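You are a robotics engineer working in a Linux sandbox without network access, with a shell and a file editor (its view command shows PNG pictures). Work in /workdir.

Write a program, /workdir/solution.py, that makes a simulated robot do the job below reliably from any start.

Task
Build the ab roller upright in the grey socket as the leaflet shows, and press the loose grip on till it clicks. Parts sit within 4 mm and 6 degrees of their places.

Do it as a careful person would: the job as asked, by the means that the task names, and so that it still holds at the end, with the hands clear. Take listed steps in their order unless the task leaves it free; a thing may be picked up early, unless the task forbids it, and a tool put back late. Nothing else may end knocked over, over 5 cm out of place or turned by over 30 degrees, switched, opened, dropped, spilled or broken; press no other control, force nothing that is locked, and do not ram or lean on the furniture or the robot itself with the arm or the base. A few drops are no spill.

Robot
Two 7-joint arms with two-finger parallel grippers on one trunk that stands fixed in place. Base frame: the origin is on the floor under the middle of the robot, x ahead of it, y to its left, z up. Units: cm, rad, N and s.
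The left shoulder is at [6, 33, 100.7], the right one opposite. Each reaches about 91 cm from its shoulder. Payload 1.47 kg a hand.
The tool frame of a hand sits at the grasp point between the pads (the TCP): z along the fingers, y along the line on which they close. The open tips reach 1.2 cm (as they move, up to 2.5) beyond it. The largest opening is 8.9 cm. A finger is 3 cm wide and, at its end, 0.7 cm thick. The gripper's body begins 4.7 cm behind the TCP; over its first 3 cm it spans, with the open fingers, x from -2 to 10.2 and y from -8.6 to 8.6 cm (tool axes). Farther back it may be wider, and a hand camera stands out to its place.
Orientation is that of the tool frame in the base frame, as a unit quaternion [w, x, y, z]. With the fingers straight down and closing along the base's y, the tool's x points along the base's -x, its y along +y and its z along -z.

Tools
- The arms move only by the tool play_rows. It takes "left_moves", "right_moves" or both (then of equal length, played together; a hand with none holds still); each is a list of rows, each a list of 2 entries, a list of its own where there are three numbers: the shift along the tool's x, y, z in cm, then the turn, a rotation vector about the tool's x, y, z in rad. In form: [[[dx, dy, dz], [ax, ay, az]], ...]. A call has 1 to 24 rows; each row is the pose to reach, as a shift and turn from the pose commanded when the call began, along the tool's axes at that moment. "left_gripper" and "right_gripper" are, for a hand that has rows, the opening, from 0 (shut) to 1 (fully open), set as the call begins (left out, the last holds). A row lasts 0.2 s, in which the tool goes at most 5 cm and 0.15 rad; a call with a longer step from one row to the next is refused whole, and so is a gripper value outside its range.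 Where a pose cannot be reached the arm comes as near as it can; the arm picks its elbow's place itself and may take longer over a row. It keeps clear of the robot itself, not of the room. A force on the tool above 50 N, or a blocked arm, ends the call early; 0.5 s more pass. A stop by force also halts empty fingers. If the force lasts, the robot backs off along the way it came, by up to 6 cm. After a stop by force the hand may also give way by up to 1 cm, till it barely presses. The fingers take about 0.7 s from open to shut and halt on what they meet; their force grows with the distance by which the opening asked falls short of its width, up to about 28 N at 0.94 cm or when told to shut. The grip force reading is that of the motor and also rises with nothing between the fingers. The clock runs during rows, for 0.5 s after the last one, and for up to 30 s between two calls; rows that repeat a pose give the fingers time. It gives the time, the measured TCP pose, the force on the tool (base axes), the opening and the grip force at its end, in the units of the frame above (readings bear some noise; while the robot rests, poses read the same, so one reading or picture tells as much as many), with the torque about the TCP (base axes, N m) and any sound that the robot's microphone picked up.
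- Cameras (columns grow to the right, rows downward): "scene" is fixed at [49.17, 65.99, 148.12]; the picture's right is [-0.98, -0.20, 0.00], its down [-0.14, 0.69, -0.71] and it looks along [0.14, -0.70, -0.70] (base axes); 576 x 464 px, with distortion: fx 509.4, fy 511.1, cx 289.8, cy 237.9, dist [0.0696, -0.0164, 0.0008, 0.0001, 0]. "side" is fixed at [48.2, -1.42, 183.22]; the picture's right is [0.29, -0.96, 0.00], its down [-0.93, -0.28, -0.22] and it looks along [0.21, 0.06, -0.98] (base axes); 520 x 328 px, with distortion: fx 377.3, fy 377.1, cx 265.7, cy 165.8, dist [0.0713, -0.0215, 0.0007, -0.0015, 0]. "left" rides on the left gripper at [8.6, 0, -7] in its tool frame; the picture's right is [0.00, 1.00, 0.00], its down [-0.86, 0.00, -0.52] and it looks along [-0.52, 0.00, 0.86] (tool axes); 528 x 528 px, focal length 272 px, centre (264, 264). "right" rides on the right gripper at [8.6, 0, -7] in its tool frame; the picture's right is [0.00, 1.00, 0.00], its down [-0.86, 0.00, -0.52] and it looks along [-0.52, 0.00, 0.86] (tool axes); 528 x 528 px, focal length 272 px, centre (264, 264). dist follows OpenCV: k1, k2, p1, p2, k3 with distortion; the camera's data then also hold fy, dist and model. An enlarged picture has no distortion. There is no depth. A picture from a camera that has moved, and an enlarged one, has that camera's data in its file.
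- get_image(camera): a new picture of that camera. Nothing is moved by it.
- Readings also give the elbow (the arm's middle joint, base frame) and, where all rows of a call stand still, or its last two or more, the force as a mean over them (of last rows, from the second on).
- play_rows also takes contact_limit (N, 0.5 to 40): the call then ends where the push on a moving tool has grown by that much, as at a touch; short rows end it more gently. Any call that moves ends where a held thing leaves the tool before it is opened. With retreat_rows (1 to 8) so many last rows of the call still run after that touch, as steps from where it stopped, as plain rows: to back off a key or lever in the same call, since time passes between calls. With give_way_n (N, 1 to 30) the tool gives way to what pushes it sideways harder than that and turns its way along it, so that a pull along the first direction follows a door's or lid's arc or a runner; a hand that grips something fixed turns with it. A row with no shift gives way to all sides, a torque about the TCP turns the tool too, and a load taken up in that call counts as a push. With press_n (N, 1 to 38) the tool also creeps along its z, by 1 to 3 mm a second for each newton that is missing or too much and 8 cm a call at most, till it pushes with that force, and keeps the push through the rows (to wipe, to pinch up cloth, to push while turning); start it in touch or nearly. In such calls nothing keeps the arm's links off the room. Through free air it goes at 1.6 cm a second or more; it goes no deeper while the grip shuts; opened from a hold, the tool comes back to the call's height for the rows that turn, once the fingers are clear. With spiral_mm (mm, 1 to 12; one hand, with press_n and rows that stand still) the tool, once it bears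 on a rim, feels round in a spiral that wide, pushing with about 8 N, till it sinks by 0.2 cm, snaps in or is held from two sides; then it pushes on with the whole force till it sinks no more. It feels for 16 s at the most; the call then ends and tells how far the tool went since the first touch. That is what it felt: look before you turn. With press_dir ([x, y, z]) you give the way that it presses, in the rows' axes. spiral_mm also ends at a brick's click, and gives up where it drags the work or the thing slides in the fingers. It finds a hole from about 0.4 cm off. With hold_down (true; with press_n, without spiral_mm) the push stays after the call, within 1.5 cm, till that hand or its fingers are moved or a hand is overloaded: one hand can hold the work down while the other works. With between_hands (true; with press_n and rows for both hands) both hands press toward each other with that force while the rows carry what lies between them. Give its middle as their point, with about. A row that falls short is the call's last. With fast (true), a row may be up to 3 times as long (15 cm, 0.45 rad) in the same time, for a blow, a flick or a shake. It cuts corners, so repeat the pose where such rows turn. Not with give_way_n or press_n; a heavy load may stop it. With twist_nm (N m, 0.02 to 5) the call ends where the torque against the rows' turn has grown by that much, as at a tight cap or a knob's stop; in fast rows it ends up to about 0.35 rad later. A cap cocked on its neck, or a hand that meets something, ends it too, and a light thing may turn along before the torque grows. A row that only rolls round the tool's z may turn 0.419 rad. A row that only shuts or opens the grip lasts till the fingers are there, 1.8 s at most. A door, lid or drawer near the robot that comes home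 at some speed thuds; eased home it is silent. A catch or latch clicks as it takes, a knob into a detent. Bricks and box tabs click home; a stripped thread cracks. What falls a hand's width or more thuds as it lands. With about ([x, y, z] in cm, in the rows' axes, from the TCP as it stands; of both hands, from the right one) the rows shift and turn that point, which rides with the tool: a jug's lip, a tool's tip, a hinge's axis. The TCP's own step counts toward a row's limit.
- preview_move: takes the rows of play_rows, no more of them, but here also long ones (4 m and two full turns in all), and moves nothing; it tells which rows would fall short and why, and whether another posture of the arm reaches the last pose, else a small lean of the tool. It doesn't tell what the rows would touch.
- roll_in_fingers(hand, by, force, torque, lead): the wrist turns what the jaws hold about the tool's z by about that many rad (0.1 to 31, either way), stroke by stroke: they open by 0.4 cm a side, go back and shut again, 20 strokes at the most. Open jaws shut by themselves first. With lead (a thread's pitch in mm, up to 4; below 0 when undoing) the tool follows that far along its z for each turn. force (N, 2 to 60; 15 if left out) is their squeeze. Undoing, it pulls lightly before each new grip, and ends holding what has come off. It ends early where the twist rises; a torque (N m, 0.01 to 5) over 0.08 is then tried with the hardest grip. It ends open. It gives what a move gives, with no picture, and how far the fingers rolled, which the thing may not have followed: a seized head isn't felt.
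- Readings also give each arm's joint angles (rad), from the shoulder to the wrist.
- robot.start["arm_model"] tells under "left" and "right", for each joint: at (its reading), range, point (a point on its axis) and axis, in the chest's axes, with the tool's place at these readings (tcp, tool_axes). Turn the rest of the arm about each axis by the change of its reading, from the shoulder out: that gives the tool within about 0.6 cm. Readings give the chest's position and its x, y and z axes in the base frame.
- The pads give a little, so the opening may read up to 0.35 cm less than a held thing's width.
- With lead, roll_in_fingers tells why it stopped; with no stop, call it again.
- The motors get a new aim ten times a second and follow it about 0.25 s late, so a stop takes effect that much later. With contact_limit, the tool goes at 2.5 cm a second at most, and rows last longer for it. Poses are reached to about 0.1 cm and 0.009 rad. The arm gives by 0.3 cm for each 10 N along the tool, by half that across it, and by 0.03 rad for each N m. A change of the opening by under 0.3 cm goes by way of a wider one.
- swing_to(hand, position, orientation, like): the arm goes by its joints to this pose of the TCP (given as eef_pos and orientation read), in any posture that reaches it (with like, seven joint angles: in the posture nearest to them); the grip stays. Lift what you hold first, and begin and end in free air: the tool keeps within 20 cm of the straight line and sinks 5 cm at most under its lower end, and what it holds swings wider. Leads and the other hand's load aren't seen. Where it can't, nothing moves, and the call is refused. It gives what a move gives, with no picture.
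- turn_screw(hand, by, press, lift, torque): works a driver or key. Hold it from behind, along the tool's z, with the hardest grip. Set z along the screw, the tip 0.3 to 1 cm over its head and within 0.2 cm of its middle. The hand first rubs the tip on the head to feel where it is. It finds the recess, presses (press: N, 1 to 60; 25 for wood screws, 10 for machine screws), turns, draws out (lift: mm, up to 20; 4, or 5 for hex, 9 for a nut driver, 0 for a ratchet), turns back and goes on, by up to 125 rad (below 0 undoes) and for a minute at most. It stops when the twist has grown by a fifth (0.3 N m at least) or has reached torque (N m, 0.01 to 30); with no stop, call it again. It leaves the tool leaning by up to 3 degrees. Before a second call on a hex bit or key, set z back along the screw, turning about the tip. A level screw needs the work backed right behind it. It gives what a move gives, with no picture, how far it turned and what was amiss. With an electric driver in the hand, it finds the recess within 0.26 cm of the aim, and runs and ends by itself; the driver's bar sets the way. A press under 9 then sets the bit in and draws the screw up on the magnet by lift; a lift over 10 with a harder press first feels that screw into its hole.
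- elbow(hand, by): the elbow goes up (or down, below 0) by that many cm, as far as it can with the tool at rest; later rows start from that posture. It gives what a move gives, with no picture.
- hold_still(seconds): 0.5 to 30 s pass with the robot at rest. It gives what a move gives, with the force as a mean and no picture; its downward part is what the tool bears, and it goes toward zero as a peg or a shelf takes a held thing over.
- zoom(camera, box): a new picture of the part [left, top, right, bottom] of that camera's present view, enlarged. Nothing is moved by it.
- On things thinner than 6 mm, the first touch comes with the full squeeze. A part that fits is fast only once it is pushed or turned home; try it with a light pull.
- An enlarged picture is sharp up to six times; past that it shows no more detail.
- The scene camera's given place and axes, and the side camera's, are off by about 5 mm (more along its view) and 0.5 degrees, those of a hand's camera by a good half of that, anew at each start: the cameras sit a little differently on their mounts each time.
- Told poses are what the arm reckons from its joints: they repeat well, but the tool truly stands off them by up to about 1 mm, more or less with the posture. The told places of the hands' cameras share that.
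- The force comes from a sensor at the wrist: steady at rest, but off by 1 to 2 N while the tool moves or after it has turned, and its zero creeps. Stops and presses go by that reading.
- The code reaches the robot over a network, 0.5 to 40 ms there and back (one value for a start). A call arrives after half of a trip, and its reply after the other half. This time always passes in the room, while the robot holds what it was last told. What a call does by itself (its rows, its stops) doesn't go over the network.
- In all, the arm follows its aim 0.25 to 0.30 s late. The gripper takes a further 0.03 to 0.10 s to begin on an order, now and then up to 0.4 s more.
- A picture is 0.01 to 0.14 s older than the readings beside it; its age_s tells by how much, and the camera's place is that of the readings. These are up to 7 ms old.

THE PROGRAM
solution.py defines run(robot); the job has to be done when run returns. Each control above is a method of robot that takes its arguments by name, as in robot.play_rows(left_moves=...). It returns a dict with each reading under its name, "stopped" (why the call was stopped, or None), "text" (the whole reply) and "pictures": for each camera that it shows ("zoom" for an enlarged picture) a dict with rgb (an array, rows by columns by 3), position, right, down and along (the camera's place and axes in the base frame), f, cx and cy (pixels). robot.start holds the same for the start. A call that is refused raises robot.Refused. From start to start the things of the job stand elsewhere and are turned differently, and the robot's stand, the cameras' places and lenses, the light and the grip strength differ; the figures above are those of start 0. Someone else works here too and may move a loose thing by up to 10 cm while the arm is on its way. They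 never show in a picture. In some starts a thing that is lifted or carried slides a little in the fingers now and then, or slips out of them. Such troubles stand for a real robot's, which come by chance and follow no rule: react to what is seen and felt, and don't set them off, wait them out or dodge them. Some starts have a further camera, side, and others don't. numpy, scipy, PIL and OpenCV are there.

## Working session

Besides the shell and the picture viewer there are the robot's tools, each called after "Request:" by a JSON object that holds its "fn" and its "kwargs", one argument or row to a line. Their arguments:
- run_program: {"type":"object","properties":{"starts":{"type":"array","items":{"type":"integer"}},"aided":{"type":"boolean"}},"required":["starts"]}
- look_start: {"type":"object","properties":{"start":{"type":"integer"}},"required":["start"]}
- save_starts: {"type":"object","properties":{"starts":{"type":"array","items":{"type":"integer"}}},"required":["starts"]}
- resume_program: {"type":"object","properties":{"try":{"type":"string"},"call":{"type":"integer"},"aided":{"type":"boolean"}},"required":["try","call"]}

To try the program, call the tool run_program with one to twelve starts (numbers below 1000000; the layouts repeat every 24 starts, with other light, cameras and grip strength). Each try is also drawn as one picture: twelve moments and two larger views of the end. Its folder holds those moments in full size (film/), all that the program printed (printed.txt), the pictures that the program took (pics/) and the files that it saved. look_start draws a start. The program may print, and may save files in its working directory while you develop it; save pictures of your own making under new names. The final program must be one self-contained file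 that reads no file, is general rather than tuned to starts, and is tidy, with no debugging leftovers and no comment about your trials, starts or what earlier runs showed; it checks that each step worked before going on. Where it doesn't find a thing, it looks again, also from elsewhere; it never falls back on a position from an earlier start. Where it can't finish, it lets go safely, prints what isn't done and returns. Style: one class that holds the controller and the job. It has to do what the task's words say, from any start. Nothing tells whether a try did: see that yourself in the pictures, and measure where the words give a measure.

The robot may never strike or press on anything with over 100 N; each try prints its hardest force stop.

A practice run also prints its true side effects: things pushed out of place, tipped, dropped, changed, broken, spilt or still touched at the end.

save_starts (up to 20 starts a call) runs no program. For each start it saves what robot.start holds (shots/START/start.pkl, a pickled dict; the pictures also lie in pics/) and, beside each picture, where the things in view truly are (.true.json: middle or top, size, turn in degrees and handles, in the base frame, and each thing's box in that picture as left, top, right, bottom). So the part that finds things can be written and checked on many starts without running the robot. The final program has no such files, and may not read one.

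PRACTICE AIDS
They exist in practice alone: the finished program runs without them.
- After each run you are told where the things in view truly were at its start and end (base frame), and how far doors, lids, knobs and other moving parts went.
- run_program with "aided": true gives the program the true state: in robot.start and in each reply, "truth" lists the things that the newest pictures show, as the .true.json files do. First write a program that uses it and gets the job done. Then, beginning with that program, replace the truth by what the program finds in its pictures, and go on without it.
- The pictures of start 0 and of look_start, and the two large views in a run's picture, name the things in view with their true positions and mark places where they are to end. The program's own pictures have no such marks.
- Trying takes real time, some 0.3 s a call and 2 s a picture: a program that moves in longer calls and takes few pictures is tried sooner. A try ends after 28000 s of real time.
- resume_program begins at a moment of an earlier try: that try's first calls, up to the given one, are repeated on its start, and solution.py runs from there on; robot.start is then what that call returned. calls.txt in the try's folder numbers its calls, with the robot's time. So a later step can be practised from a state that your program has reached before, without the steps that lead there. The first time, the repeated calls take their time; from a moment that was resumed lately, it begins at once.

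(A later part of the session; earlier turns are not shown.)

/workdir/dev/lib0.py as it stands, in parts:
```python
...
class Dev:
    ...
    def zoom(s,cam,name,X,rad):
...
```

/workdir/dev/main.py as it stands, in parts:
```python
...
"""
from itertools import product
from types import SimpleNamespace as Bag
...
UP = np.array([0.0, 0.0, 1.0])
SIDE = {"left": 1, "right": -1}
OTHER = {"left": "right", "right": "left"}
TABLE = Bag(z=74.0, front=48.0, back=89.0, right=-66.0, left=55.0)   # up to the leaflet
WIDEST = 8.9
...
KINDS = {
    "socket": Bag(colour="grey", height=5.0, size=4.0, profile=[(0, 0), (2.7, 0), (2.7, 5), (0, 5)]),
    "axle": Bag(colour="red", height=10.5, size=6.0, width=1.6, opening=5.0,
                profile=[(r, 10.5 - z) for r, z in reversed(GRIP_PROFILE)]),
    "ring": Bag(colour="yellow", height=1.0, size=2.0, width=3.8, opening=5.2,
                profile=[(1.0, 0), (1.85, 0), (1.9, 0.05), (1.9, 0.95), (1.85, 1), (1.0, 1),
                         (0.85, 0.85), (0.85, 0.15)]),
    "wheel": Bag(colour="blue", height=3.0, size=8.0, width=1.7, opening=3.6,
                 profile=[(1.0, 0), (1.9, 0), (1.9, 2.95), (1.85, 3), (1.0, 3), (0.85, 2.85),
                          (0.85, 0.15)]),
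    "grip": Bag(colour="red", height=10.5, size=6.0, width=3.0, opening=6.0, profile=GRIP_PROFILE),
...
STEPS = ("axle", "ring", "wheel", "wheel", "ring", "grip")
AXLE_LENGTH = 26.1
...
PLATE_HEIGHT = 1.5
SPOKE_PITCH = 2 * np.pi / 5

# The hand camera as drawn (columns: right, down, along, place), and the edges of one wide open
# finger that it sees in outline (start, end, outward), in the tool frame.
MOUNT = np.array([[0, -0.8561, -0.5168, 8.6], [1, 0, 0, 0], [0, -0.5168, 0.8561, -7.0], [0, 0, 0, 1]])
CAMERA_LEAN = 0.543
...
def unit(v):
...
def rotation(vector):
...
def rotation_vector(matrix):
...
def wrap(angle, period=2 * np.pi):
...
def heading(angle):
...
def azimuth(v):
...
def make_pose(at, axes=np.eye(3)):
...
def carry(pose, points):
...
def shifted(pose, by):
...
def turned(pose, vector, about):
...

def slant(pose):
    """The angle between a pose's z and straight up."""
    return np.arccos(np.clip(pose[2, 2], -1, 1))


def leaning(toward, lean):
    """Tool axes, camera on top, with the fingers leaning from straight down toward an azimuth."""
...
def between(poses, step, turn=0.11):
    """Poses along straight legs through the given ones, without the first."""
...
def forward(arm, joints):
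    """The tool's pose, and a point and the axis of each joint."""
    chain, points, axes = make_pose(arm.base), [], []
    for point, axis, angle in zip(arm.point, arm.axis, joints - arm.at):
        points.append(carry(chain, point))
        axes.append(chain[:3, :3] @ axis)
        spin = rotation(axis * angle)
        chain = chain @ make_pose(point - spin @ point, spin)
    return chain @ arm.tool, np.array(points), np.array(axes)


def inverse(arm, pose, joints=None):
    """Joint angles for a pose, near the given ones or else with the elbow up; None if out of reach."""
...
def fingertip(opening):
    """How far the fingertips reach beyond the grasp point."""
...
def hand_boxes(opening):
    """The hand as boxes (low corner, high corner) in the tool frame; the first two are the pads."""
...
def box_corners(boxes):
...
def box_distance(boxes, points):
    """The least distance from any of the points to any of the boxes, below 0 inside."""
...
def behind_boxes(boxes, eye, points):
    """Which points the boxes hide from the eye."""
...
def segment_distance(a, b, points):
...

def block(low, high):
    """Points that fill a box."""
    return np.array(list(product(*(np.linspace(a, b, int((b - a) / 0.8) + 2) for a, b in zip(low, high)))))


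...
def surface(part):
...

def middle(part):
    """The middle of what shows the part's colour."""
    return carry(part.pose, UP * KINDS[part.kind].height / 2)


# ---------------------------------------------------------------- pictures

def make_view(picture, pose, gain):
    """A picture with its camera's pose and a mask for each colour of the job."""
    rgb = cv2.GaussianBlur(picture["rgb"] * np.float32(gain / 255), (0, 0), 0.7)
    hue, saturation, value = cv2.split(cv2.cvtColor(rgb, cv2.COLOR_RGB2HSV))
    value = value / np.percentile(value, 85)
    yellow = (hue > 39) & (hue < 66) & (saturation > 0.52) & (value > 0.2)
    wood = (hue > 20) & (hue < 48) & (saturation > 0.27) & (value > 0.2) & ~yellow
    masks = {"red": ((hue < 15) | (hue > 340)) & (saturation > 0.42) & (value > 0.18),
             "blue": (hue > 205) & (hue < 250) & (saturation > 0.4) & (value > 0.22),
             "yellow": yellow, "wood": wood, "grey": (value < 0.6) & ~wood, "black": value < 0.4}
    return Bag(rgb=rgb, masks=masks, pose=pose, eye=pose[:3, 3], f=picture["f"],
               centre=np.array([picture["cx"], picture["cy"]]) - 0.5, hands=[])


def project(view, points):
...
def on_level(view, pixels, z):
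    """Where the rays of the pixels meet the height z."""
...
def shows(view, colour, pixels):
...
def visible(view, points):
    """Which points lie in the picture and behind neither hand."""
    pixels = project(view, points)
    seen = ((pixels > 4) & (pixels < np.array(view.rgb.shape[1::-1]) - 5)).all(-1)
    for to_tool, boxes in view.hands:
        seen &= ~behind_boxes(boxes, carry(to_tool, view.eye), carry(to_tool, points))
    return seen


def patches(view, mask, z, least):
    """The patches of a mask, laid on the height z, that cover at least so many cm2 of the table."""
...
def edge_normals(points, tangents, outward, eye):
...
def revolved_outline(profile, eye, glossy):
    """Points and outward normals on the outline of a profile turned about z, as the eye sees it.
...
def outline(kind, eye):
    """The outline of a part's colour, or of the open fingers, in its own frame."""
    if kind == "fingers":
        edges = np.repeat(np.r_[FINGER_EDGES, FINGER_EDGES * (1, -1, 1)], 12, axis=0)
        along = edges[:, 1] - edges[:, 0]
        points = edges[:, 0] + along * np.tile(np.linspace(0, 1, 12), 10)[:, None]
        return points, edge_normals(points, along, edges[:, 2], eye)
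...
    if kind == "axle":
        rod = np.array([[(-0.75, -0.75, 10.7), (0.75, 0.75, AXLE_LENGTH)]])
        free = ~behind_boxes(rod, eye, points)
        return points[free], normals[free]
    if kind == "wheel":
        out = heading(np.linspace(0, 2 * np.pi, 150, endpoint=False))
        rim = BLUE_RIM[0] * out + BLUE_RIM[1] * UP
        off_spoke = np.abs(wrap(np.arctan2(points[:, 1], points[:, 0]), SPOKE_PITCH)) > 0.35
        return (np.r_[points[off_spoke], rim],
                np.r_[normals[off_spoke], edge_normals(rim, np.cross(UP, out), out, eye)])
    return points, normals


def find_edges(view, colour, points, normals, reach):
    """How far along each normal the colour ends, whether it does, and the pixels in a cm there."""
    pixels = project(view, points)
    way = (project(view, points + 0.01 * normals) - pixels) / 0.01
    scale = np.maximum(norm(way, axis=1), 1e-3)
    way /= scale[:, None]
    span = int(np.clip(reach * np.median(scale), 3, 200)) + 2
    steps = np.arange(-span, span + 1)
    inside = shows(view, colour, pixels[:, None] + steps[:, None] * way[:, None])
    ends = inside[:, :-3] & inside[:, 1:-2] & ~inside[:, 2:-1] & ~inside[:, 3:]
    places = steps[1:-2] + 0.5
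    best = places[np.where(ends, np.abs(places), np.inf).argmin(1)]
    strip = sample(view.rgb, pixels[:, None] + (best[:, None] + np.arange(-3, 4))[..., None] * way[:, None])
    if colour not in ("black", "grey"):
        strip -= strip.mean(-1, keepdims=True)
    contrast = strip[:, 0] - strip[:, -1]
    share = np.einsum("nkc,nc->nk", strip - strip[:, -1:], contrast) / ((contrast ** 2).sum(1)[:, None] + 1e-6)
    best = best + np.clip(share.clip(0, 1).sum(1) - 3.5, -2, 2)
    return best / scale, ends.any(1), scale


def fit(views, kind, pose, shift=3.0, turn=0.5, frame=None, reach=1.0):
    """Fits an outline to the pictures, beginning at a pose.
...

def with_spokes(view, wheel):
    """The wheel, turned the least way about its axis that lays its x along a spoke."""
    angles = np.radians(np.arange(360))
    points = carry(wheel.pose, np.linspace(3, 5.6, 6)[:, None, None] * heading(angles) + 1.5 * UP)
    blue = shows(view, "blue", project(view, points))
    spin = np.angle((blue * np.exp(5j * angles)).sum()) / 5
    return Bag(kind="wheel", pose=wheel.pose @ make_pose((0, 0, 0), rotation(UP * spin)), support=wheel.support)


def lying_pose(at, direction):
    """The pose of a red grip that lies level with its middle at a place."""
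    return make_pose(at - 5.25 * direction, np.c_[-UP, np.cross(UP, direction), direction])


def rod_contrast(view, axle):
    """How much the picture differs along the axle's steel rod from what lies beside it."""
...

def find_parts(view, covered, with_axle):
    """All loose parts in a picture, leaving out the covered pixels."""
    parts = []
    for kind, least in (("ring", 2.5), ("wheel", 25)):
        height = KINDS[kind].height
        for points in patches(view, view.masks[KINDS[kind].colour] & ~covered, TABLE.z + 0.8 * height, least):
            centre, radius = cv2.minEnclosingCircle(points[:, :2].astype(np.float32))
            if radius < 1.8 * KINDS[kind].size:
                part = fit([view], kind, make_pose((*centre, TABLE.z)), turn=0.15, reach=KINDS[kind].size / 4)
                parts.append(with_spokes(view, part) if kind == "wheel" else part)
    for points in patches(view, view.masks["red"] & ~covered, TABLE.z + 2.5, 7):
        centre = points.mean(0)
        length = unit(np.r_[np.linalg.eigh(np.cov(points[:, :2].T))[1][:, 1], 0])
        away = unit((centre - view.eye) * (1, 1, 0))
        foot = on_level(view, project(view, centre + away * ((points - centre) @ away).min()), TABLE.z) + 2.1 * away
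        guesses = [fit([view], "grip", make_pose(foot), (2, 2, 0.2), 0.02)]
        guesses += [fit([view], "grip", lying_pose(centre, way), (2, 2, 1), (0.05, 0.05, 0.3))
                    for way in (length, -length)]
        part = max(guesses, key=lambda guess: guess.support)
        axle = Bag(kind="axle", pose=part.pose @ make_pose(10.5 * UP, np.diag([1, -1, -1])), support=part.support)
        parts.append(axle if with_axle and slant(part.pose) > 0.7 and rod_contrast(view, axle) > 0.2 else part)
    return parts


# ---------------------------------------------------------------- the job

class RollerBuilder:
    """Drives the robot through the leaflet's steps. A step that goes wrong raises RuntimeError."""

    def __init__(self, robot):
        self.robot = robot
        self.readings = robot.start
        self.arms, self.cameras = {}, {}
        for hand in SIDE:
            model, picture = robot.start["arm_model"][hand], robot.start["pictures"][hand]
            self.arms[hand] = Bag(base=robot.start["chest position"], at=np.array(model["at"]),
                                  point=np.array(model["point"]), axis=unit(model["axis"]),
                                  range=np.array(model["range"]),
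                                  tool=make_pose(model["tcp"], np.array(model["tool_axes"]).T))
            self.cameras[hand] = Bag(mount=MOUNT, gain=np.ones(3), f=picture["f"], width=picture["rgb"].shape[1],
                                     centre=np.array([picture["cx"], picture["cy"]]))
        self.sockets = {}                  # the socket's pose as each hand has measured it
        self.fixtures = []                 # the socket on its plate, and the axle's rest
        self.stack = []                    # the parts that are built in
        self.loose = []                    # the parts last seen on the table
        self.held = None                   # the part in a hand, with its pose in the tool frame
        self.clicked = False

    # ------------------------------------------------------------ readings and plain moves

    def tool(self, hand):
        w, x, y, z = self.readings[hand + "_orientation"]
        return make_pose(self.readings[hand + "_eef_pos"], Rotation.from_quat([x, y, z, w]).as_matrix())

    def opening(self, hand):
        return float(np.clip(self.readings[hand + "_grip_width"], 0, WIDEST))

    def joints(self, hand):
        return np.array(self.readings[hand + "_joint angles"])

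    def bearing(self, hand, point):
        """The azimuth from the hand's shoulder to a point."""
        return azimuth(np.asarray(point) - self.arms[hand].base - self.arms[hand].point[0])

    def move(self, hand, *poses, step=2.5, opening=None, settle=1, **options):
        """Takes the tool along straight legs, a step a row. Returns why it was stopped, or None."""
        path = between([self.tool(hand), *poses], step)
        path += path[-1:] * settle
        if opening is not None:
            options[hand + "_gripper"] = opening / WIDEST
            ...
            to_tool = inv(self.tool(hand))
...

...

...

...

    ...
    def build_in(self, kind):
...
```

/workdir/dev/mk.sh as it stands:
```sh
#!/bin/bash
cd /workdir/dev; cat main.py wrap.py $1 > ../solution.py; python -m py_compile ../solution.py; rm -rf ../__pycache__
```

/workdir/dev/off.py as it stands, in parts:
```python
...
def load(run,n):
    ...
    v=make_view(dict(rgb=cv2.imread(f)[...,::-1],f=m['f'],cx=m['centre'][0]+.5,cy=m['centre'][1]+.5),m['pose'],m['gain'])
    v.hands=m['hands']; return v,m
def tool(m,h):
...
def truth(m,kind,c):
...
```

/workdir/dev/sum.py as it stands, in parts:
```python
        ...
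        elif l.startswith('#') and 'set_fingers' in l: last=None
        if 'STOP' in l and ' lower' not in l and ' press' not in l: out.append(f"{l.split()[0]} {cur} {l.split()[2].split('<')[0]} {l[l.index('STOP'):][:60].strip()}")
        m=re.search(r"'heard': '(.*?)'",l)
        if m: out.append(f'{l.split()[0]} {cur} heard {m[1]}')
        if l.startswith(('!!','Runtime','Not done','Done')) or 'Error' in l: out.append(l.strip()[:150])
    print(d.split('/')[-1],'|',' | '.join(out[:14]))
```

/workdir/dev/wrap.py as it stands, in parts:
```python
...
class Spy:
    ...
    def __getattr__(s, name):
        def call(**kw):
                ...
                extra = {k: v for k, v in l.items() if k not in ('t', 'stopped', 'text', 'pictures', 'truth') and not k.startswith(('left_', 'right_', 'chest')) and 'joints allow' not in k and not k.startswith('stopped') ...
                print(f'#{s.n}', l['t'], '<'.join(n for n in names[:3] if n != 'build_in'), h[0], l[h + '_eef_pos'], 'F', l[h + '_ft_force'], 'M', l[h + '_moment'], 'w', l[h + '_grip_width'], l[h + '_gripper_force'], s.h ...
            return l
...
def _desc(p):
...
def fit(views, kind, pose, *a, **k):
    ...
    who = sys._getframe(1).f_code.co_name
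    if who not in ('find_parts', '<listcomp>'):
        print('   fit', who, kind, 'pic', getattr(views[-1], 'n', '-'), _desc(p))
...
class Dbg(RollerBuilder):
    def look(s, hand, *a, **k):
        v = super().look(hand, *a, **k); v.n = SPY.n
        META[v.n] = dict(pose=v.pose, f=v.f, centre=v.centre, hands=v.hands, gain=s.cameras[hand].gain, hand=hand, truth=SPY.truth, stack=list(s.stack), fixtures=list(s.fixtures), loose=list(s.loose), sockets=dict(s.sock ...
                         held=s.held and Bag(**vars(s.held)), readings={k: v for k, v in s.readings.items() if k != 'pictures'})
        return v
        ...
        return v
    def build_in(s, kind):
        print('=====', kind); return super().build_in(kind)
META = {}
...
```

```bash
cd /workdir && cp dev/main.py dev/main_v1.py && python - <<'E'
s=open('dev/main.py').read()
def sub(a,b,n=1):
    global s
    assert s.count(a)>=1,a
    s=s.replace(a,b) if n==0 else s.replace(a,b,n)
def span(a,b,new):
    global s
    i=s.index(a); j=s.index(b,i) if b else len(s)
    s=s[:i]+new+s[j:]

sub('''                 profile=[(1.0, 0), (1.9, 0), (1.9, 2.95), (1.85, 3), (1.0, 3), (0.85, 2.85),
                          (0.85, 0.15)]),''','''                 profile=None),''')
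sub('''    "wheel": Bag(colour="blue", height=3.0, size=8.0, width=1.7, opening=3.6,
                 profile=None),''','''    "wheel": Bag(colour="blue", height=3.0, size=8.0, width=1.7, opening=3.6),''')
sub('''BLUE_RIM = (7.4, 2.8)                  # radius and height at which a wheel meets its tyre
''','')
sub('''SPOKE_PITCH = 2 * np.pi / 5
''','''SPOKE_PITCH = 2 * np.pi / 5
ROD_BOX = np.array([[(-0.75, -0.75, 10.7), (0.75, 0.75, AXLE_LENGTH)]])
SOCKET_BOX = np.array([[(-2.4, -2.4, -1), (2.4, 2.4, 5)]])
TRIES = 10
''')
sub('''def block(low, high):''','''def headroom(points):
    """The least room between the points and the table or the leaflet that slopes up behind it."""
    above = points[:, 2] - TABLE.z
    return np.minimum(above, (above + TABLE.back - points[:, 0]) / np.sqrt(2)).min()


def block(low, high):''')
sub('''def middle(part):''','''def flipped(part):
    """The part's pose, turned end over end about the middle of its colour."""
    return part.pose @ make_pose(KINDS[part.kind].height * UP, np.diag([1, -1, -1]))


def middle(part):''')
sub('hands=[])','screens=[])'); sub('in view.hands:','in view.screens:')
sub('"""Which points lie in the picture and behind neither hand."""','"""Which points lie in the picture and are not known to be hidden."""')
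span('    points, normals = revolved_outline(KINDS','def find_edges','''    if kind == "wheel":
        angles = np.linspace(0, 2 * np.pi, 150, endpoint=False)
        rim, hub = heading(angles), heading(angles[np.abs(wrap(angles, SPOKE_PITCH)) > 0.35][::3])
        hub, face = hub[hub @ eye < 1.9], UP * np.sign(eye[2] - 1.5)
        points, out = np.r_[7.4 * rim + 1.3 * face, 1.9 * hub + 1.47 * face] + 1.5 * UP, np.r_[rim, hub]
        return points, edge_normals(points, np.cross(UP, out), out, eye)
    points, normals = revolved_outline(KINDS[kind].profile, eye, glossy=kind == "ring")
    if kind == "axle":
        free = ~behind_boxes(ROD_BOX, eye, points)
        return points[free], normals[free]
    return points, normals


''')
span('def with_spokes','def lying_pose','''def spun(part, angle):
    """The part, turned about its own axis."""
    return Bag(kind=part.kind, pose=part.pose @ make_pose(0, rotation(UP * angle)), support=part.support)


def with_spokes(view, wheel):
    """A wheel that lies alone, turned the least way that lays its x along a spoke."""
    angles = np.radians(np.arange(360))
    points = carry(wheel.pose, np.linspace(3, 5.6, 6)[:, None, None] * heading(angles) + 1.5 * UP)
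    blue = shows(view, "blue", project(view, points))
    return spun(wheel, np.angle((blue * np.exp(5j * angles)).sum()) / 5)


def with_upper_spokes(view, wheel, below):
    """The same for a wheel on the stack, seen along the axle; below is the part that it lies on."""
    angles, radii = np.radians(np.arange(0, 360, 0.5)), np.linspace(3, 5.1, 6)[:, None]
    points = carry(wheel.pose, radii[..., None] * heading(angles) + 2.6 * UP)
    blue = shows(view, "blue", project(view, points))
    telling = visible(view, points.reshape(-1, 3)).reshape(blue.shape)

    def spokes(angle):
        return np.abs(radii * np.sin(wrap(angles - angle, SPOKE_PITCH))) < 0.45

    if below.kind == "wheel":
        telling &= ~spokes(azimuth((inv(wheel.pose) @ below.pose)[:3, 0]))
    turns = np.radians(np.arange(-36, 36, 0.5))
    return spun(wheel, max(turns, key=lambda angle: (spokes(angle) == blue)[telling].sum() - abs(angle)))


def fit_disc(views, kind, at):
    """Fits a ring or wheel that is seen toward a place: flat on the table, or else however it lies."""
    height, size = KINDS[kind].height, KINDS[kind].size

    def guess(tilt, toward):
        axes = rotation(tilt * heading(toward))
        centre = on_level(views[0], project(views[0], at),
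                          TABLE.z + size * np.sin(tilt) + height / 2 * np.cos(tilt))
        return make_pose(centre - axes[:, 2] * height / 2, axes)

    best = fit(views, kind, guess(0, 0), (3, 3, 0.001), 0.0001, reach=size / 4)
    slanted = [guess(tilt, toward) for tilt, toward in product((0.4, 0.9, 1.4), np.arange(6) * np.pi / 3)]
    for pose in [make_pose(at - UP * height / 2)] + slanted:
        if best.support > 0.85:
            break
        part = fit(views, kind, pose, reach=1 + size / 6)
        if part.support > best.support + 0.08 and surface(part)[:, 2].min() > TABLE.z - 1:
            best = part
    if slant(best.pose) > np.pi / 2:
        best.pose = flipped(best)
    return with_spokes(views[0], best) if kind == "wheel" else best


''')
span('    for kind, least in (("ring"','    for points in patches(view, view.masks["red"]','''    for kind, least in (("ring", 2.0), ("wheel", 25)):
        level = TABLE.z + 0.8 * KINDS[kind].height
        for points in patches(view, view.masks[KINDS[kind].colour] & ~covered, level, least):
            centre, radius = cv2.minEnclosingCircle(points[:, :2].astype(np.float32))
            if radius < 1.8 * KINDS[kind].size:
                parts.append(fit_disc([view], kind, np.array([*centre, level])))
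''')
span('        foot = on_level(view, project(view, centre + away','# ---------------------------------------------------------------- the job','''        nearest = centre + away * ((points - centre) @ away).min()
        standing = Bag(kind="grip", pose=make_pose(on_level(view, project(view, nearest), TABLE.z) + 2 * away))
        guesses = [fit([view], "grip", pose, (2, 2, 0.2), 0.02) for pose in (standing.pose, flipped(standing))]
        guesses += [fit([view], "grip", lying_pose(centre, way), (2, 2, 1), (0.1, 0.1, 0.3))
                    for way in (length, -length)]
        part = max(guesses, key=lambda guess: guess.support)
        axle = Bag(kind="axle", pose=flipped(part), support=part.support)
        parts.append(axle if with_axle and slant(part.pose) > 0.7 and rod_contrast(view, axle) > 0.2 else part)
    return parts


''')

span('class RollerBuilder',None,'''class RollerBuilder:
    """Drives the robot through the leaflet's steps. What goes wrong raises RuntimeError and is tried again."""

    def __init__(self, robot):
        self.robot = robot
        self.troubles = (RuntimeError, robot.Refused)
        self.readings = dict(robot.start)
        self.arms, self.cameras = {}, {}
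        for hand in SIDE:
            model, picture = robot.start["arm_model"][hand], robot.start["pictures"][hand]
            self.arms[hand] = Bag(base=robot.start["chest position"], at=np.array(model["at"]),
                                  point=np.array(model["point"]), axis=unit(model["axis"]),
                                  range=np.array(model["range"]),
                                  tool=make_pose(model["tcp"], np.array(model["tool_axes"]).T))
            self.cameras[hand] = Bag(mount=MOUNT, gain=np.ones(3), width=picture["rgb"].shape[1],
                                     f=picture["f"], centre=np.array([picture["cx"], picture["cy"]]))
        self.sockets = {}        # the socket's pose as each hand has measured it
        self.fixtures = {}       # the socket on its plate, and the axle's rest
        self.screens = []        # what hides things from the cameras, besides the hands
        self.stack = []          # the parts that are built in
        self.loose = []          # the other parts, where they were last seen
        self.held = None         # the part in a hand, with its pose in the tool frame
        self.bringer = None      # the hand that has left a part at the socket which is not yet checked
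        self.clicked = False

    # ------------------------------------------------------------ readings and plain moves

    def take_in(self, reply):
        """Keeps a reply's readings and listens for the grip's click."""
        self.readings.update(reply)
        self.clicked |= any(sound in str(reply.get("heard")) for sound in ("snap", "click"))
        return reply

    def tool(self, hand):
        w, x, y, z = self.readings[hand + "_orientation"]
        return make_pose(self.readings[hand + "_eef_pos"], Rotation.from_quat([x, y, z, w]).as_matrix())

    def opening(self, hand):
        return float(np.clip(self.readings[hand + "_grip_width"], 0, WIDEST))

    def joints(self, hand):
        return np.array(self.readings[hand + "_joint angles"])

    def bearing(self, hand, point):
        """The azimuth from the hand's shoulder to a point."""
        return azimuth(np.asarray(point) - self.arms[hand].base - self.arms[hand].point[0])

    def move(self, hand, *poses, step=2.5, opening=None, limit=None):
        """Takes the tool along straight legs, a step a row, or until it feels a push of limit newtons.

        Returns why it was stopped, or None.
        """
        path, options = between([self.tool(hand), *poses], step), {}
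        if limit is None:
            path.append(path[-1])
        else:
            options["contact_limit"] = limit
        if opening is not None:
            options[hand + "_gripper"] = opening / WIDEST
        for chunk in np.array_split(np.array(path), -(-len(path) // 24)):
            rows = [[row[:3, 3].tolist(), rotation_vector(row).tolist()] for row in inv(self.tool(hand)) @ chunk]
            reply = self.take_in(self.robot.play_rows(**{hand + "_moves": rows}, **options))
            if reply["stopped"]:
                return reply["stopped"]
        return None

    def set_fingers(self, hand, opening):
        rows = [[[0, 0, 0], [0, 0, 0]]] * 4
        self.take_in(self.robot.play_rows(**{hand + "_moves": rows, hand + "_gripper": opening / WIDEST}))

    # ------------------------------------------------------------ keeping clear

    def obstacles(self, without=None):
        parts = [part for part in (*self.fixtures.values(), *self.stack, *self.loose) if part is not without]
        return np.concatenate([surface(part) for part in parts] + [[(TABLE.back, 0, TABLE.z)]])

    def hand_clearance(self, pose, opening, points):
        """The room between the hand and the points or, for all but the fingertips, the table."""
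        boxes = hand_boxes(opening)
        local = carry(inv(pose), points)
        near = local[(np.abs(local - (2.5, 0, -8)) < (11.5, 12, 14)).all(1)]
        return min(3.0, box_distance(boxes, near), headroom(carry(pose, box_corners(boxes[4:]))))

    def arm_clearance(self, hand, joints, points):
        """The room between the wrist and forearm and the points or the table."""
        tool, at, _ = forward(self.arms[hand], joints)
        wrist = carry(tool, (0, 0, -24.7))
        room = np.inf
        for a, b, radius in ((carry(tool, (0, 0, -20)), wrist, 4.5), (wrist, at[5], 5.0), (at[5], at[3], 5.0)):
            line = np.linspace(a, b, 8)
            over_table = np.hypot((TABLE.front - line[:, 0]).clip(0), (line[:, 2] - TABLE.z).clip(0))
            room = min(room, np.r_[over_table, segment_distance(a, b, points)].min() - radius)
        return room

    def reaches(self, hand, pose, opening, points, room):
        """Whether the arm can hold the tool at a pose with so much room."""
        if self.hand_clearance(pose, opening, points) < room:
            return False
        joints = inverse(self.arms[hand], pose)
        return joints is not None and joints[3] > 0.6 and self.arm_clearance(hand, joints, points) > room

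    def travel(self, hand, goal, opening=None):
        """Takes the hand, with what it holds, to a pose by the first way that is clear."""
        start, points = self.tool(hand), self.obstacles()
        tree = cKDTree(points)
        held = self.held if self.held and self.held.hand == hand else None
        width = self.opening(hand) if opening is None else opening

        def room(pose):
            least = self.hand_clearance(pose, width, points)
            if held:
                load = carry(pose, surface(held))
                least = min(least, tree.query(load, distance_upper_bound=4)[0].min(), headroom(load))
            return least

        def passable(way, widening):
            joints = self.joints(hand)
            for pose in between([start, *way], 2.0):
                if room(pose) < min(2.0, *(least + widening * distance(pose, end) for end, least in ends)):
                    return False
                joints = inverse(self.arms[hand], pose, joints)
                if joints is None or self.arm_clearance(hand, joints, points) < 0:
                    return False
            return True

        ends = [(end, room(end) - 0.2) for end in (start, goal)]
        ways = [[goal]]
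        for z in max(start[2, 3], goal[2, 3]) + np.array([0, 4, 8, 14, 22]):
            over_start, over_goal = (shifted(pose, UP * (z - pose[2, 3])) for pose in (start, goal))
            ways += [[over_start, goal], [over_goal, goal], [over_start, over_goal, goal]]
        ways += [[shifted(start, UP * a), self.home(hand), shifted(goal, UP * b), goal]
                 for a, b in product((0, 8, 16), repeat=2)]
        way = next((way for widening, way in product((0.15, 0), ways) if passable(way, widening)), None)
        if way is None:
            raise RuntimeError(f"the {hand} hand has no clear way")
        stopped = self.move(hand, *way, opening=opening, step=2.0 if held else 3.0)
        if held:
            self.check_hold()
        if stopped or distance(self.tool(hand), goal) > 1.5:
            raise RuntimeError(f"the {hand} hand did not arrive ({stopped or 'it fell short'})")

    def home(self, hand):
        """Where the hand waits, with a view of its half of the table."""
        return make_pose((44, 29 * SIDE[hand], TABLE.z + 33), leaning(-0.1 * SIDE[hand], 0.66))

    def swing_home(self, hand):
        """Takes a hand that is in free air home, with its elbow up."""
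        home = self.home(hand)
        x, y, z, w = Rotation.from_matrix(home[:3, :3]).as_quat().tolist()
        self.take_in(self.robot.swing_to(hand=hand, position=home[:3, 3].tolist(), orientation=[w, x, y, z],
                                         like=inverse(self.arms[hand], home).tolist()))

    def go_home(self, hand):
        """Takes an empty hand home from anywhere, and opens it."""
        home = self.home(hand)
        if distance(self.tool(hand), home) > 1:
            self.travel(hand, home)
        if np.abs(inverse(self.arms[hand], home) - self.joints(hand)).max() > 0.35:
            self.swing_home(hand)
        if self.opening(hand) < WIDEST - 0.2:
            self.set_fingers(hand, WIDEST)

    # ------------------------------------------------------------ looking

    def picture(self, hand):
        return self.take_in(self.robot.get_image(camera=hand))["pictures"][hand]

    def look(self, hand, part=None):
        """A view from the hand's camera; enlarged to a part, if one is given."""
        camera = self.cameras[hand]
        pose = self.tool(hand) @ camera.mount
        picture = None
        if part:
            ball = middle(part) + (KINDS[part.kind].size + 2) * unit(list(product((-1, 0, 1), repeat=3)))
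            pixels = project(Bag(pose=pose, f=camera.f, centre=camera.centre), ball).clip(0, camera.width)
            side = int(max(np.ptp(pixels, axis=0).max(), camera.width / 5))
            corner = ((pixels.min(0) + pixels.max(0) - side) / 2).clip(0, camera.width - side).astype(int)
            if side < 0.85 * camera.width:
                reply = self.robot.zoom(camera=hand, box=np.r_[corner, corner + side].tolist())
                picture = self.take_in(reply)["pictures"]["zoom"]
        view = make_view(picture or self.picture(hand), pose, camera.gain)
        view.screens = self.screens + [(inv(self.tool(h)), hand_boxes(self.opening(h))[:-2]) for h in SIDE]
        return view

    def aim_camera(self, hand, at, away, slope, toward=None):
        """Brings the camera to look at a point, along an azimuth and sloping from straight down."""
        points = self.obstacles()
        overhang = [surface(part) for part in self.stack if part.kind == "wheel" and part.pose[2, 3] > at[2]]
        toward = self.bearing(hand, at) if toward is None else toward
        for farther, flatter in ((0, 0), (4, 0), (0, 0.25), (4, -0.2), (9, 0), (4, 0.5), (14, 0.2), (6, 0.75)):
            sight = leaning(toward, slope + flatter)[:, 2]
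            eye = at - (away + farther) * sight
            facing = self.bearing(hand, eye)
            facing += np.clip(wrap(toward - facing) * np.sin(slope + flatter) / 2, -0.45, 0.45)
            axes = leaning(facing, np.arctan2(sight @ heading(facing), -sight[2]) + CAMERA_LEAN - 0.2)
            pose = make_pose(eye - axes @ MOUNT[:3, 3], axes)
            if (all(segment_distance(eye, at, wheel).min() > 1.5 for wheel in overhang)
                    and self.reaches(hand, pose, WIDEST, points, 2.0)):
                self.travel(hand, pose, WIDEST)
                return
        raise RuntimeError(f"the {hand} camera finds no place to look from")

    def calibrate(self, hand):
        """Finds the camera's colour cast on the table, and its true seat from the open fingers."""
        camera = self.cameras[hand]
        for ahead, aside in ((16, 4), (10, 12), (20, -6), (24, 14)):
            self.move(hand, shifted(self.home(hand), (ahead, aside * SIDE[hand], -4)), opening=WIDEST)
            picture = self.picture(hand)
            pixels = picture["rgb"][100:300:4, ::4].reshape(-1, 3).astype(float)
            light = pixels.min(1)
            low, high = np.percentile(light, (45, 85))
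            table = np.median(pixels[(light >= low) & (light <= high)], axis=0)
            camera.gain = table.mean() / table
            fingers = fit([make_view(picture, MOUNT, camera.gain)], "fingers", np.eye(4), 0.3, 0.003, MOUNT, 0.9)
            if fingers.support > 0.8:
                camera.mount = inv(fingers.pose) @ MOUNT
                return
        raise RuntimeError(f"the {hand} camera does not show the fingers")

    def loose_parts(self, view):
        """The parts in a view that are not yet built in."""
        covered = np.zeros(view.rgb.shape[:2], np.uint8)
        for part in self.stack:
            pixels = project(view, surface(part)).clip(-5000, 5000).astype(np.int32)
            cv2.fillConvexPoly(covered, cv2.convexHull(pixels), 1)
        return find_parts(view, cv2.dilate(covered, np.ones((15, 15), np.uint8)) > 0, not self.stack)

    def note(self, parts):
        """Adds parts to the known ones; of two sightings of one part the better one stays."""
        kept = []
        for part in sorted(self.loose + parts, key=lambda part: -part.support):
            if not any(same_part(part, other) for other in kept):
                kept.append(part)
        self.loose = kept

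    def survey(self):
        """Looks over the table afresh, with both hands at home."""
        for hand in SIDE:
            self.go_home(hand)
        self.loose = []
        self.note([part for hand in SIDE for part in self.loose_parts(self.look(hand))])

    def search(self):
        """Views of the table from one more place after another."""
        for (x, y), hand in product(((62, 12), (78, 16), (60, 44), (78, 44)), ("right", "left")):
            self.go_home(OTHER[hand])
            with suppress(RuntimeError):
                self.aim_camera(hand, np.array([x, y * SIDE[hand] - 5, TABLE.z]), 38, 0.15)
                yield self.look(hand)

    def find_socket(self, views):
        """Finds the socket on its plate, and lets each hand measure it from close above."""
        plate = next((plate for view in chain(views, self.search()) for plate in find_plates(view)), None)
        if plate is None:
            raise RuntimeError("the socket is nowhere to be seen")
        self.fixtures["socket"] = Bag(kind="socket", pose=plate)
        for hand in SIDE:
            self.go_home(OTHER[hand])
            for away, slope in ((17, 0.05), (21, 0.2), (25, 0.35)):
                self.aim_camera(hand, carry(plate, 5 * UP), away, slope)
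                view = self.look(hand)
                socket = fit([view], "socket", next(find_plates(view), plate), (2, 2, 0.1), 0.001)
                socket = fit([self.look(hand, socket)], "socket", socket.pose, (1, 1, 0.1), 0.001, reach=0.4)
                if socket.support > 0.7:
                    break
            else:
                raise RuntimeError("the socket could not be measured")
            self.sockets[hand], self.fixtures["socket"] = socket.pose, socket
        self.screens = [(inv(socket.pose), SOCKET_BOX)]

    def locate(self, kind):
        """Finds the loose part of a kind that is nearest to the socket, and measures it."""
        self.survey()
        for view in chain([None], self.search()):
            if view:
                self.note(self.loose_parts(view))
            sightings = sorted((part for part in self.loose if part.kind == kind and part.support > 0.1),
                               key=lambda part: (part.support < 0.5, distance(part.pose, self.sockets["left"])))
            for sighting in sightings:
                with suppress(RuntimeError):
                    return self.measure(sighting)
        raise RuntimeError(f"no loose {kind} is to be seen")

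    def measure(self, sighting):
        """Looks closely at a sighted part, from two sides."""
        kind, size = sighting.kind, KINDS[sighting.kind].size
        hand = "left" if middle(sighting)[1] > 0 else "right"
        self.go_home(OTHER[hand])
        self.aim_camera(hand, middle(sighting), 19 + size, 0.0)
        views = [self.look(hand)]
        seen = [part for part in self.loose_parts(views[0]) if part.support > 0.3]
        self.loose = [part for part in self.loose if part is not sighting]
        self.note(seen)
        part = min((part for part in seen if part.kind == kind), default=None,
                   key=lambda part: norm(middle(part) - middle(sighting)))
        if part:
            self.aim_camera(hand, middle(part), 17 + size, 0.4)
            views.append(self.look(hand, part))
            part = fit_disc(views, kind, middle(part)) if kind in DISCS else fit(views, kind, part.pose, reach=1.5)
        if part is None or part.support < 0.45:
            raise RuntimeError(f"the {kind} cannot be made out")
        if kind == "axle" and "rest" not in self.fixtures:
            under = carry(part.pose, 11.05 * UP)[:2]
            axes = rotation(UP * azimuth(part.pose[:3, 2]))
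            self.fixtures["rest"] = Bag(kind="rest", pose=make_pose((*under, TABLE.z), axes))
        self.loose = [other for other in self.loose if not same_part(part, other)] + [part]
        return part

    def find_built_in(self, kind):
        """Looks for the part that a hand has left at the socket. Returns it, or None."""
        hand = self.bringer
        expected = Bag(kind=kind, pose=self.seat(hand))
        self.go_home(OTHER[hand])
        for farther, aside in ((0, 0), (3, 0.5), (6, -0.5)):
            self.aim_camera(hand, middle(expected), 20 + KINDS[kind].size + farther,
                            0.0 if kind == "wheel" else 0.85, self.bearing(hand, middle(expected)) + aside)
            view = self.look(hand, expected)
            part = fit([view], kind, expected.pose, (0.02, 0.02, 2), 0.02, reach=1.2)
            if part.support > 0.55 and part.pose[2, 3] > expected.pose[2, 3] - 1:
                return with_upper_spokes(view, part, self.stack[-1]) if kind == "wheel" else part
        return None

    # ------------------------------------------------------------ planning a grasp

    def seat(self, hand):
        """Where the next part belongs, as this hand measures it; a wheel with its spokes as in the leaflet."""
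        return shifted(self.sockets[hand], UP * sum(KINDS[part.kind].height for part in self.stack))

    def entry(self, hand):
        """The height at which the next part meets the socket's mouth or the axle's tip."""
        return self.sockets[hand][2, 3] + (AXLE_LENGTH if self.stack else KINDS["socket"].height)

    def skew(self, hand, pose):
        """How far the tool is turned out of the upright plane through its arm."""
        return abs(wrap(azimuth(pose[:3, 1]) + np.pi / 2 - self.bearing(hand, pose[:3, 3])))

    def handiest(self, hand, kind, place, grasp):
        """Of the poses in which an upright part looks the same at a place, the easiest for the arm."""
        turns = np.arange(0, 2 * np.pi - 0.01, SPOKE_PITCH if kind == "wheel" else 0.05)
        return min((turned(place, UP * angle, place[:3, 3]) for angle in turns),
                   key=lambda pose: self.skew(hand, pose @ grasp))

    def grasps(self, hand, part):
        """Poses of the tool in the part's frame that hold it well, each with a cost."""
        def grasp(toward, lean, point, pad):
            axes = leaning(toward, lean)
            return make_pose(point - axes @ pad, axes)

        to_part = part.pose[:3, :3].T
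        ahead = azimuth(to_part @ heading(self.bearing(hand, middle(part))))
        corner = (-1.5, 0, fingertip(KINDS[part.kind].width))
        if part.kind == "wheel":
            for gap, off, way, lean in product(range(5), (0, -0.1, 0.1), (-1, 1), (0.52, 0.7)):
                spot = (gap + 0.5) * SPOKE_PITCH + off
                toward = spot + way * np.pi / 2
                point = 7.2 * heading(spot) - (2.1 - 2.8 * lean) * heading(toward) + 0.3 * UP
                yield 2 * abs(off) + 4 * lean, grasp(toward, lean, point, corner)
        elif part.kind == "ring":
            for toward, lean in product(ahead + np.arange(-15, 16) * 0.2, (1.03, 1.2, 0.9, 0.6, 0.2)):
                point = min(2 * lean - 1.7, lean - 0.75) * heading(toward) + 0.1 * UP
                yield 4 * abs(lean - 1.03), grasp(toward, lean, point, corner)
        elif slant(part.pose) < 0.7:
            spot = 13.2 if part.kind == "axle" else 7.0
            for off, lean in product(np.arange(-6, 7) * 0.2, (1.1, 0.9)):
                yield -2 * lean, grasp(ahead + off, lean, spot * UP, (0, 0, 0.6))
        else:
            spots = (13.2, 15.0, 18.0) if part.kind == "axle" else (7.0, 5.5, 8.5)
            for off, lean, spot, depth in product(np.arange(-3, 4) * 0.25, (1.15, 1.35), spots, (0.7, 1.1, 1.5, 1.9)):
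                yield (abs(off) + lean + depth + abs(spot - spots[0]) / 3,
                       grasp(azimuth(to_part @ -UP) + off, lean, spot * UP, (0, 0, depth)))

    def plan_grasp(self, part, built_in):
        """The hand, grasp and opening to take a part with, and the pose to bring it to.

        That is its seat or, where no grasp serves for building it in, a free spot to take it from anew.
        """
        kind, options = KINDS[part.kind], []
        for hand in SIDE:
            for cost, grasp in self.grasps(hand, part):
                pose = part.pose @ grasp
                cost += max(0, -SIDE[hand] * pose[1, 3]) / 8
                cost += self.skew(hand, pose) * (0.3 if slant(part.pose) > 0.7 else 1)
                if carry(pose, box_corners(hand_boxes(kind.width)))[:, 2].min() > TABLE.z:
                    options.append((cost, hand, grasp))
        options.sort(key=lambda option: option[0])
        points = self.obstacles(without=part)
        points = points[points[:, 2] > surface(part)[:, 2].min() + 0.4]
        out = part.pose[:3, 2] if part.kind == "wheel" else UP
        makeshift = None
        for (opening, room), (_, hand, grasp) in product(((kind.opening, 0.35), (kind.width + 0.8, 0.1)), options):
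            if all(self.reaches(hand, shifted(part.pose @ grasp, out * by), opening, points, room) for by in (0, 2.5, 6)):
                seat = self.seat(hand) if built_in else self.handiest(hand, part.kind, self.seat(hand), grasp)
                plan = Bag(hand=hand, grasp=grasp, opening=opening, out=out, seat=seat)
                if built_in or self.can_build_in(hand, seat @ grasp, kind.width):
                    return plan
                makeshift = makeshift or plan
        if makeshift is None or part.kind == "axle":
            raise RuntimeError(f"the {part.kind} lies where no hand can take it")
        makeshift.seat = None
        return makeshift

    def can_build_in(self, hand, seated, opening):
        """Whether the tool can come down along the axle to a pose."""
        seat = self.seat(hand)[2, 3]
        points = np.concatenate([surface(part) for part in (self.fixtures["socket"], *self.stack)])
        points = points[points[:, 2] > seat + 1]
        return all(self.reaches(hand, shifted(seated, UP * rise), opening, points, 0.1)
                   for rise in np.linspace(0, self.entry(hand) + 3 - seat, 3))

    def free_spot(self, hand):
        """The place on the hand's side of the table that is farthest from everything."""
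        spots = np.array(list(product(range(58, 71, 3), SIDE[hand] * np.arange(12, 46, 3))))
        room = cKDTree(self.obstacles()[:, :2]).query(spots)[0]
        return make_pose((*spots[room.argmax()], TABLE.z))

    # ------------------------------------------------------------ handling a part

    def take(self, part, built_in):
        """Closes the fingers on a part, after a last look that it is still there."""
        plan = self.plan_grasp(part, built_in)
        hand, pose = plan.hand, part.pose @ plan.grasp
        pads = carry(pose, box_corners(hand_boxes(plan.opening)[:2]))
        rise = min((surface(part) @ plan.out).max() + 1.5 - (pads @ plan.out).min(), 8)
        self.go_home(OTHER[hand])
        self.travel(hand, shifted(pose, rise * plan.out), plan.opening)
        view = self.look(hand, part)
        now = fit([view], part.kind, part.pose, (1, 1, 0.001), (0.0001, 0.0001, 0.03), reach=0.8)
        if part.kind == "wheel" and not built_in:
            now = with_spokes(view, now)
        if now.support < 0.4 or distance(now.pose @ plan.grasp, pose) > 1.2:
            raise RuntimeError(f"the {part.kind} is no longer where it was")
        pose = now.pose @ plan.grasp
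        if self.move(hand, shifted(pose, (rise - 1) * plan.out), pose, step=0.45, limit=6):
            short = distance(self.tool(hand), pose) > 0.4
            self.move(hand, shifted(self.tool(hand), (rise if short else 0.15) * plan.out))
            if short:
                raise RuntimeError(f"the fingers met something above the {part.kind}")
        self.set_fingers(hand, 0)
        self.held = Bag(kind=part.kind, hand=hand, pose=inv(self.tool(hand)) @ now.pose, seat=plan.seat,
                        origin=None if built_in else now.pose)
        self.check_hold()
        self.loose = [other for other in self.loose if other is not part]
        self.move(hand, shifted(pose, (0.4 if built_in else 5) * UP), step=1.0)
        self.check_hold()

    def holds(self):
        return abs(self.opening(self.held.hand) - KINDS[self.held.kind].width) < 0.7

    def check_hold(self):
        if not self.holds():
            raise RuntimeError(f"the {self.held.kind} is not in the fingers")

    def held_part(self):
        return Bag(kind=self.held.kind, pose=self.tool(self.held.hand) @ self.held.pose, support=0.0)

    def foot(self):
        """The height of the held part's lower face."""
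        return self.held_part().pose[2, 3]

    def see_held(self):
        """Measures how the part sits in the fingers: a disc with the hand's own camera, else with the other."""
        self.check_hold()
        held, part, tool = self.held, self.held_part(), self.tool(self.held.hand)
        camera = held.hand if held.kind in DISCS else OTHER[held.hand]
        view = self.look(camera, part)
        view.pose[:3, 3] += (self.sockets[held.hand] - self.sockets[camera])[:3, 3]
        pads = tool @ make_pose((0, 0, 1.2))
        shift, turn = {"ring": ((0.7, 0.03, 0.7), 0.003),
                       "wheel": ((0.7, 0.2, 0.7), (0.1, 0.3, 0.1))}.get(held.kind, ((2, 0.03, 2), (0.005, 0.3, 0.005)))
        best = part
        for swing, drop in product((0,) if held.kind == "ring" else (0, -0.2, 0.2, -0.45, 0.45), (0, 1.5, 3)):
            guess = shifted(turned(part.pose, tool[:3, 1] * swing, pads[:3, 3]), -drop * UP)
            seen = fit([view], held.kind, guess, shift, turn, pads, reach=1.2)
            if seen.support > best.support + 0.03:
                best = seen
            if best.support > 0.85:
                break
        if best.support < 0.4:
            raise RuntimeError(f"the {held.kind} cannot be made out in the fingers")
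        held.pose = inv(tool) @ best.pose
        if not self.can_build_in(held.hand, held.seat @ inv(held.pose), KINDS[held.kind].width):
            raise RuntimeError(f"the {held.kind} has shifted too far in the fingers")

    def over_seat(self, height, aside=0):
        """The tool's pose that holds the part upright over its seat, with its foot at a height."""
        held = self.held
        return shifted(held.seat @ inv(held.pose), UP * (height - held.seat[2, 3]) + aside)

    def ease_down(self, aside=0):
        """Circles a little on the way down, so that a part that has caught on an edge slides in."""
        poses = [self.over_seat(self.foot() - 0.035 * i, aside + 0.2 * heading(i * np.pi / 3)) for i in range(24)]
        return self.move(self.held.hand, *poses, limit=12)

    def thread(self):
        """Brings the held part over the axle, or the axle over the socket, and feels it in."""
        held = self.held
        hand, entry = held.hand, self.entry(held.hand)
        self.travel(hand, self.over_seat(entry + 3))
        if held.kind not in DISCS:
            self.aim_camera(OTHER[hand], np.r_[held.seat[:2, 3], entry + 4], 25, 0.95, 0.95 * SIDE[hand])
        self.see_held()
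        for aside in [0, 0, *(0.3 * heading(np.arange(4) * np.pi / 2))]:
            self.move(hand, self.over_seat(entry + 2.5, aside), self.over_seat(entry + 0.9, aside), step=1.0)
            self.see_held()
            self.move(hand, self.over_seat(entry + 0.6, aside))
            stopped = self.move(hand, self.over_seat(entry - 2, aside), step=0.15, limit=4)
            if stopped and self.holds():
                stopped = self.ease_down(aside) or self.move(hand, self.over_seat(entry - 2.5), step=0.15, limit=8)
            self.check_hold()
            if not stopped:
                return
            self.move(hand, shifted(self.tool(hand), 3 * UP), step=0.5)
        raise RuntimeError(f"the {held.kind} does not go in")

    def turn_into_line(self):
        """Turns a part that was taken where it is built in about the axle, to how it belongs."""
        held = self.held
        angle = rotation_vector(held.seat @ inv(self.held_part().pose))[2]
        arc = [turned(self.tool(held.hand), UP * a, held.seat[:3, 3]) for a in np.linspace(0, angle, 12)]
        self.move(held.hand, *arc, limit=12)

    def lower(self):
        """Slides the threaded part down until it is felt to sit."""
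        held, catches = self.held, 0
        seat = held.seat[2, 3]
        while self.foot() > seat + 1.0:
            stopped = self.move(held.hand, self.over_seat(max(self.foot() - 6, seat + 0.6)), step=0.45, limit=8)
            self.check_hold()
            if stopped:
                catches += 1
                if self.foot() < seat + 2:
                    return
                if catches > 3 or self.ease_down():
                    raise RuntimeError(f"the {held.kind} sticks on the way down")
        self.move(held.hand, self.over_seat(seat - 0.2), step=0.1, limit=3)

    def press(self):
        """Presses the held grip down, harder each time, until it has clicked."""
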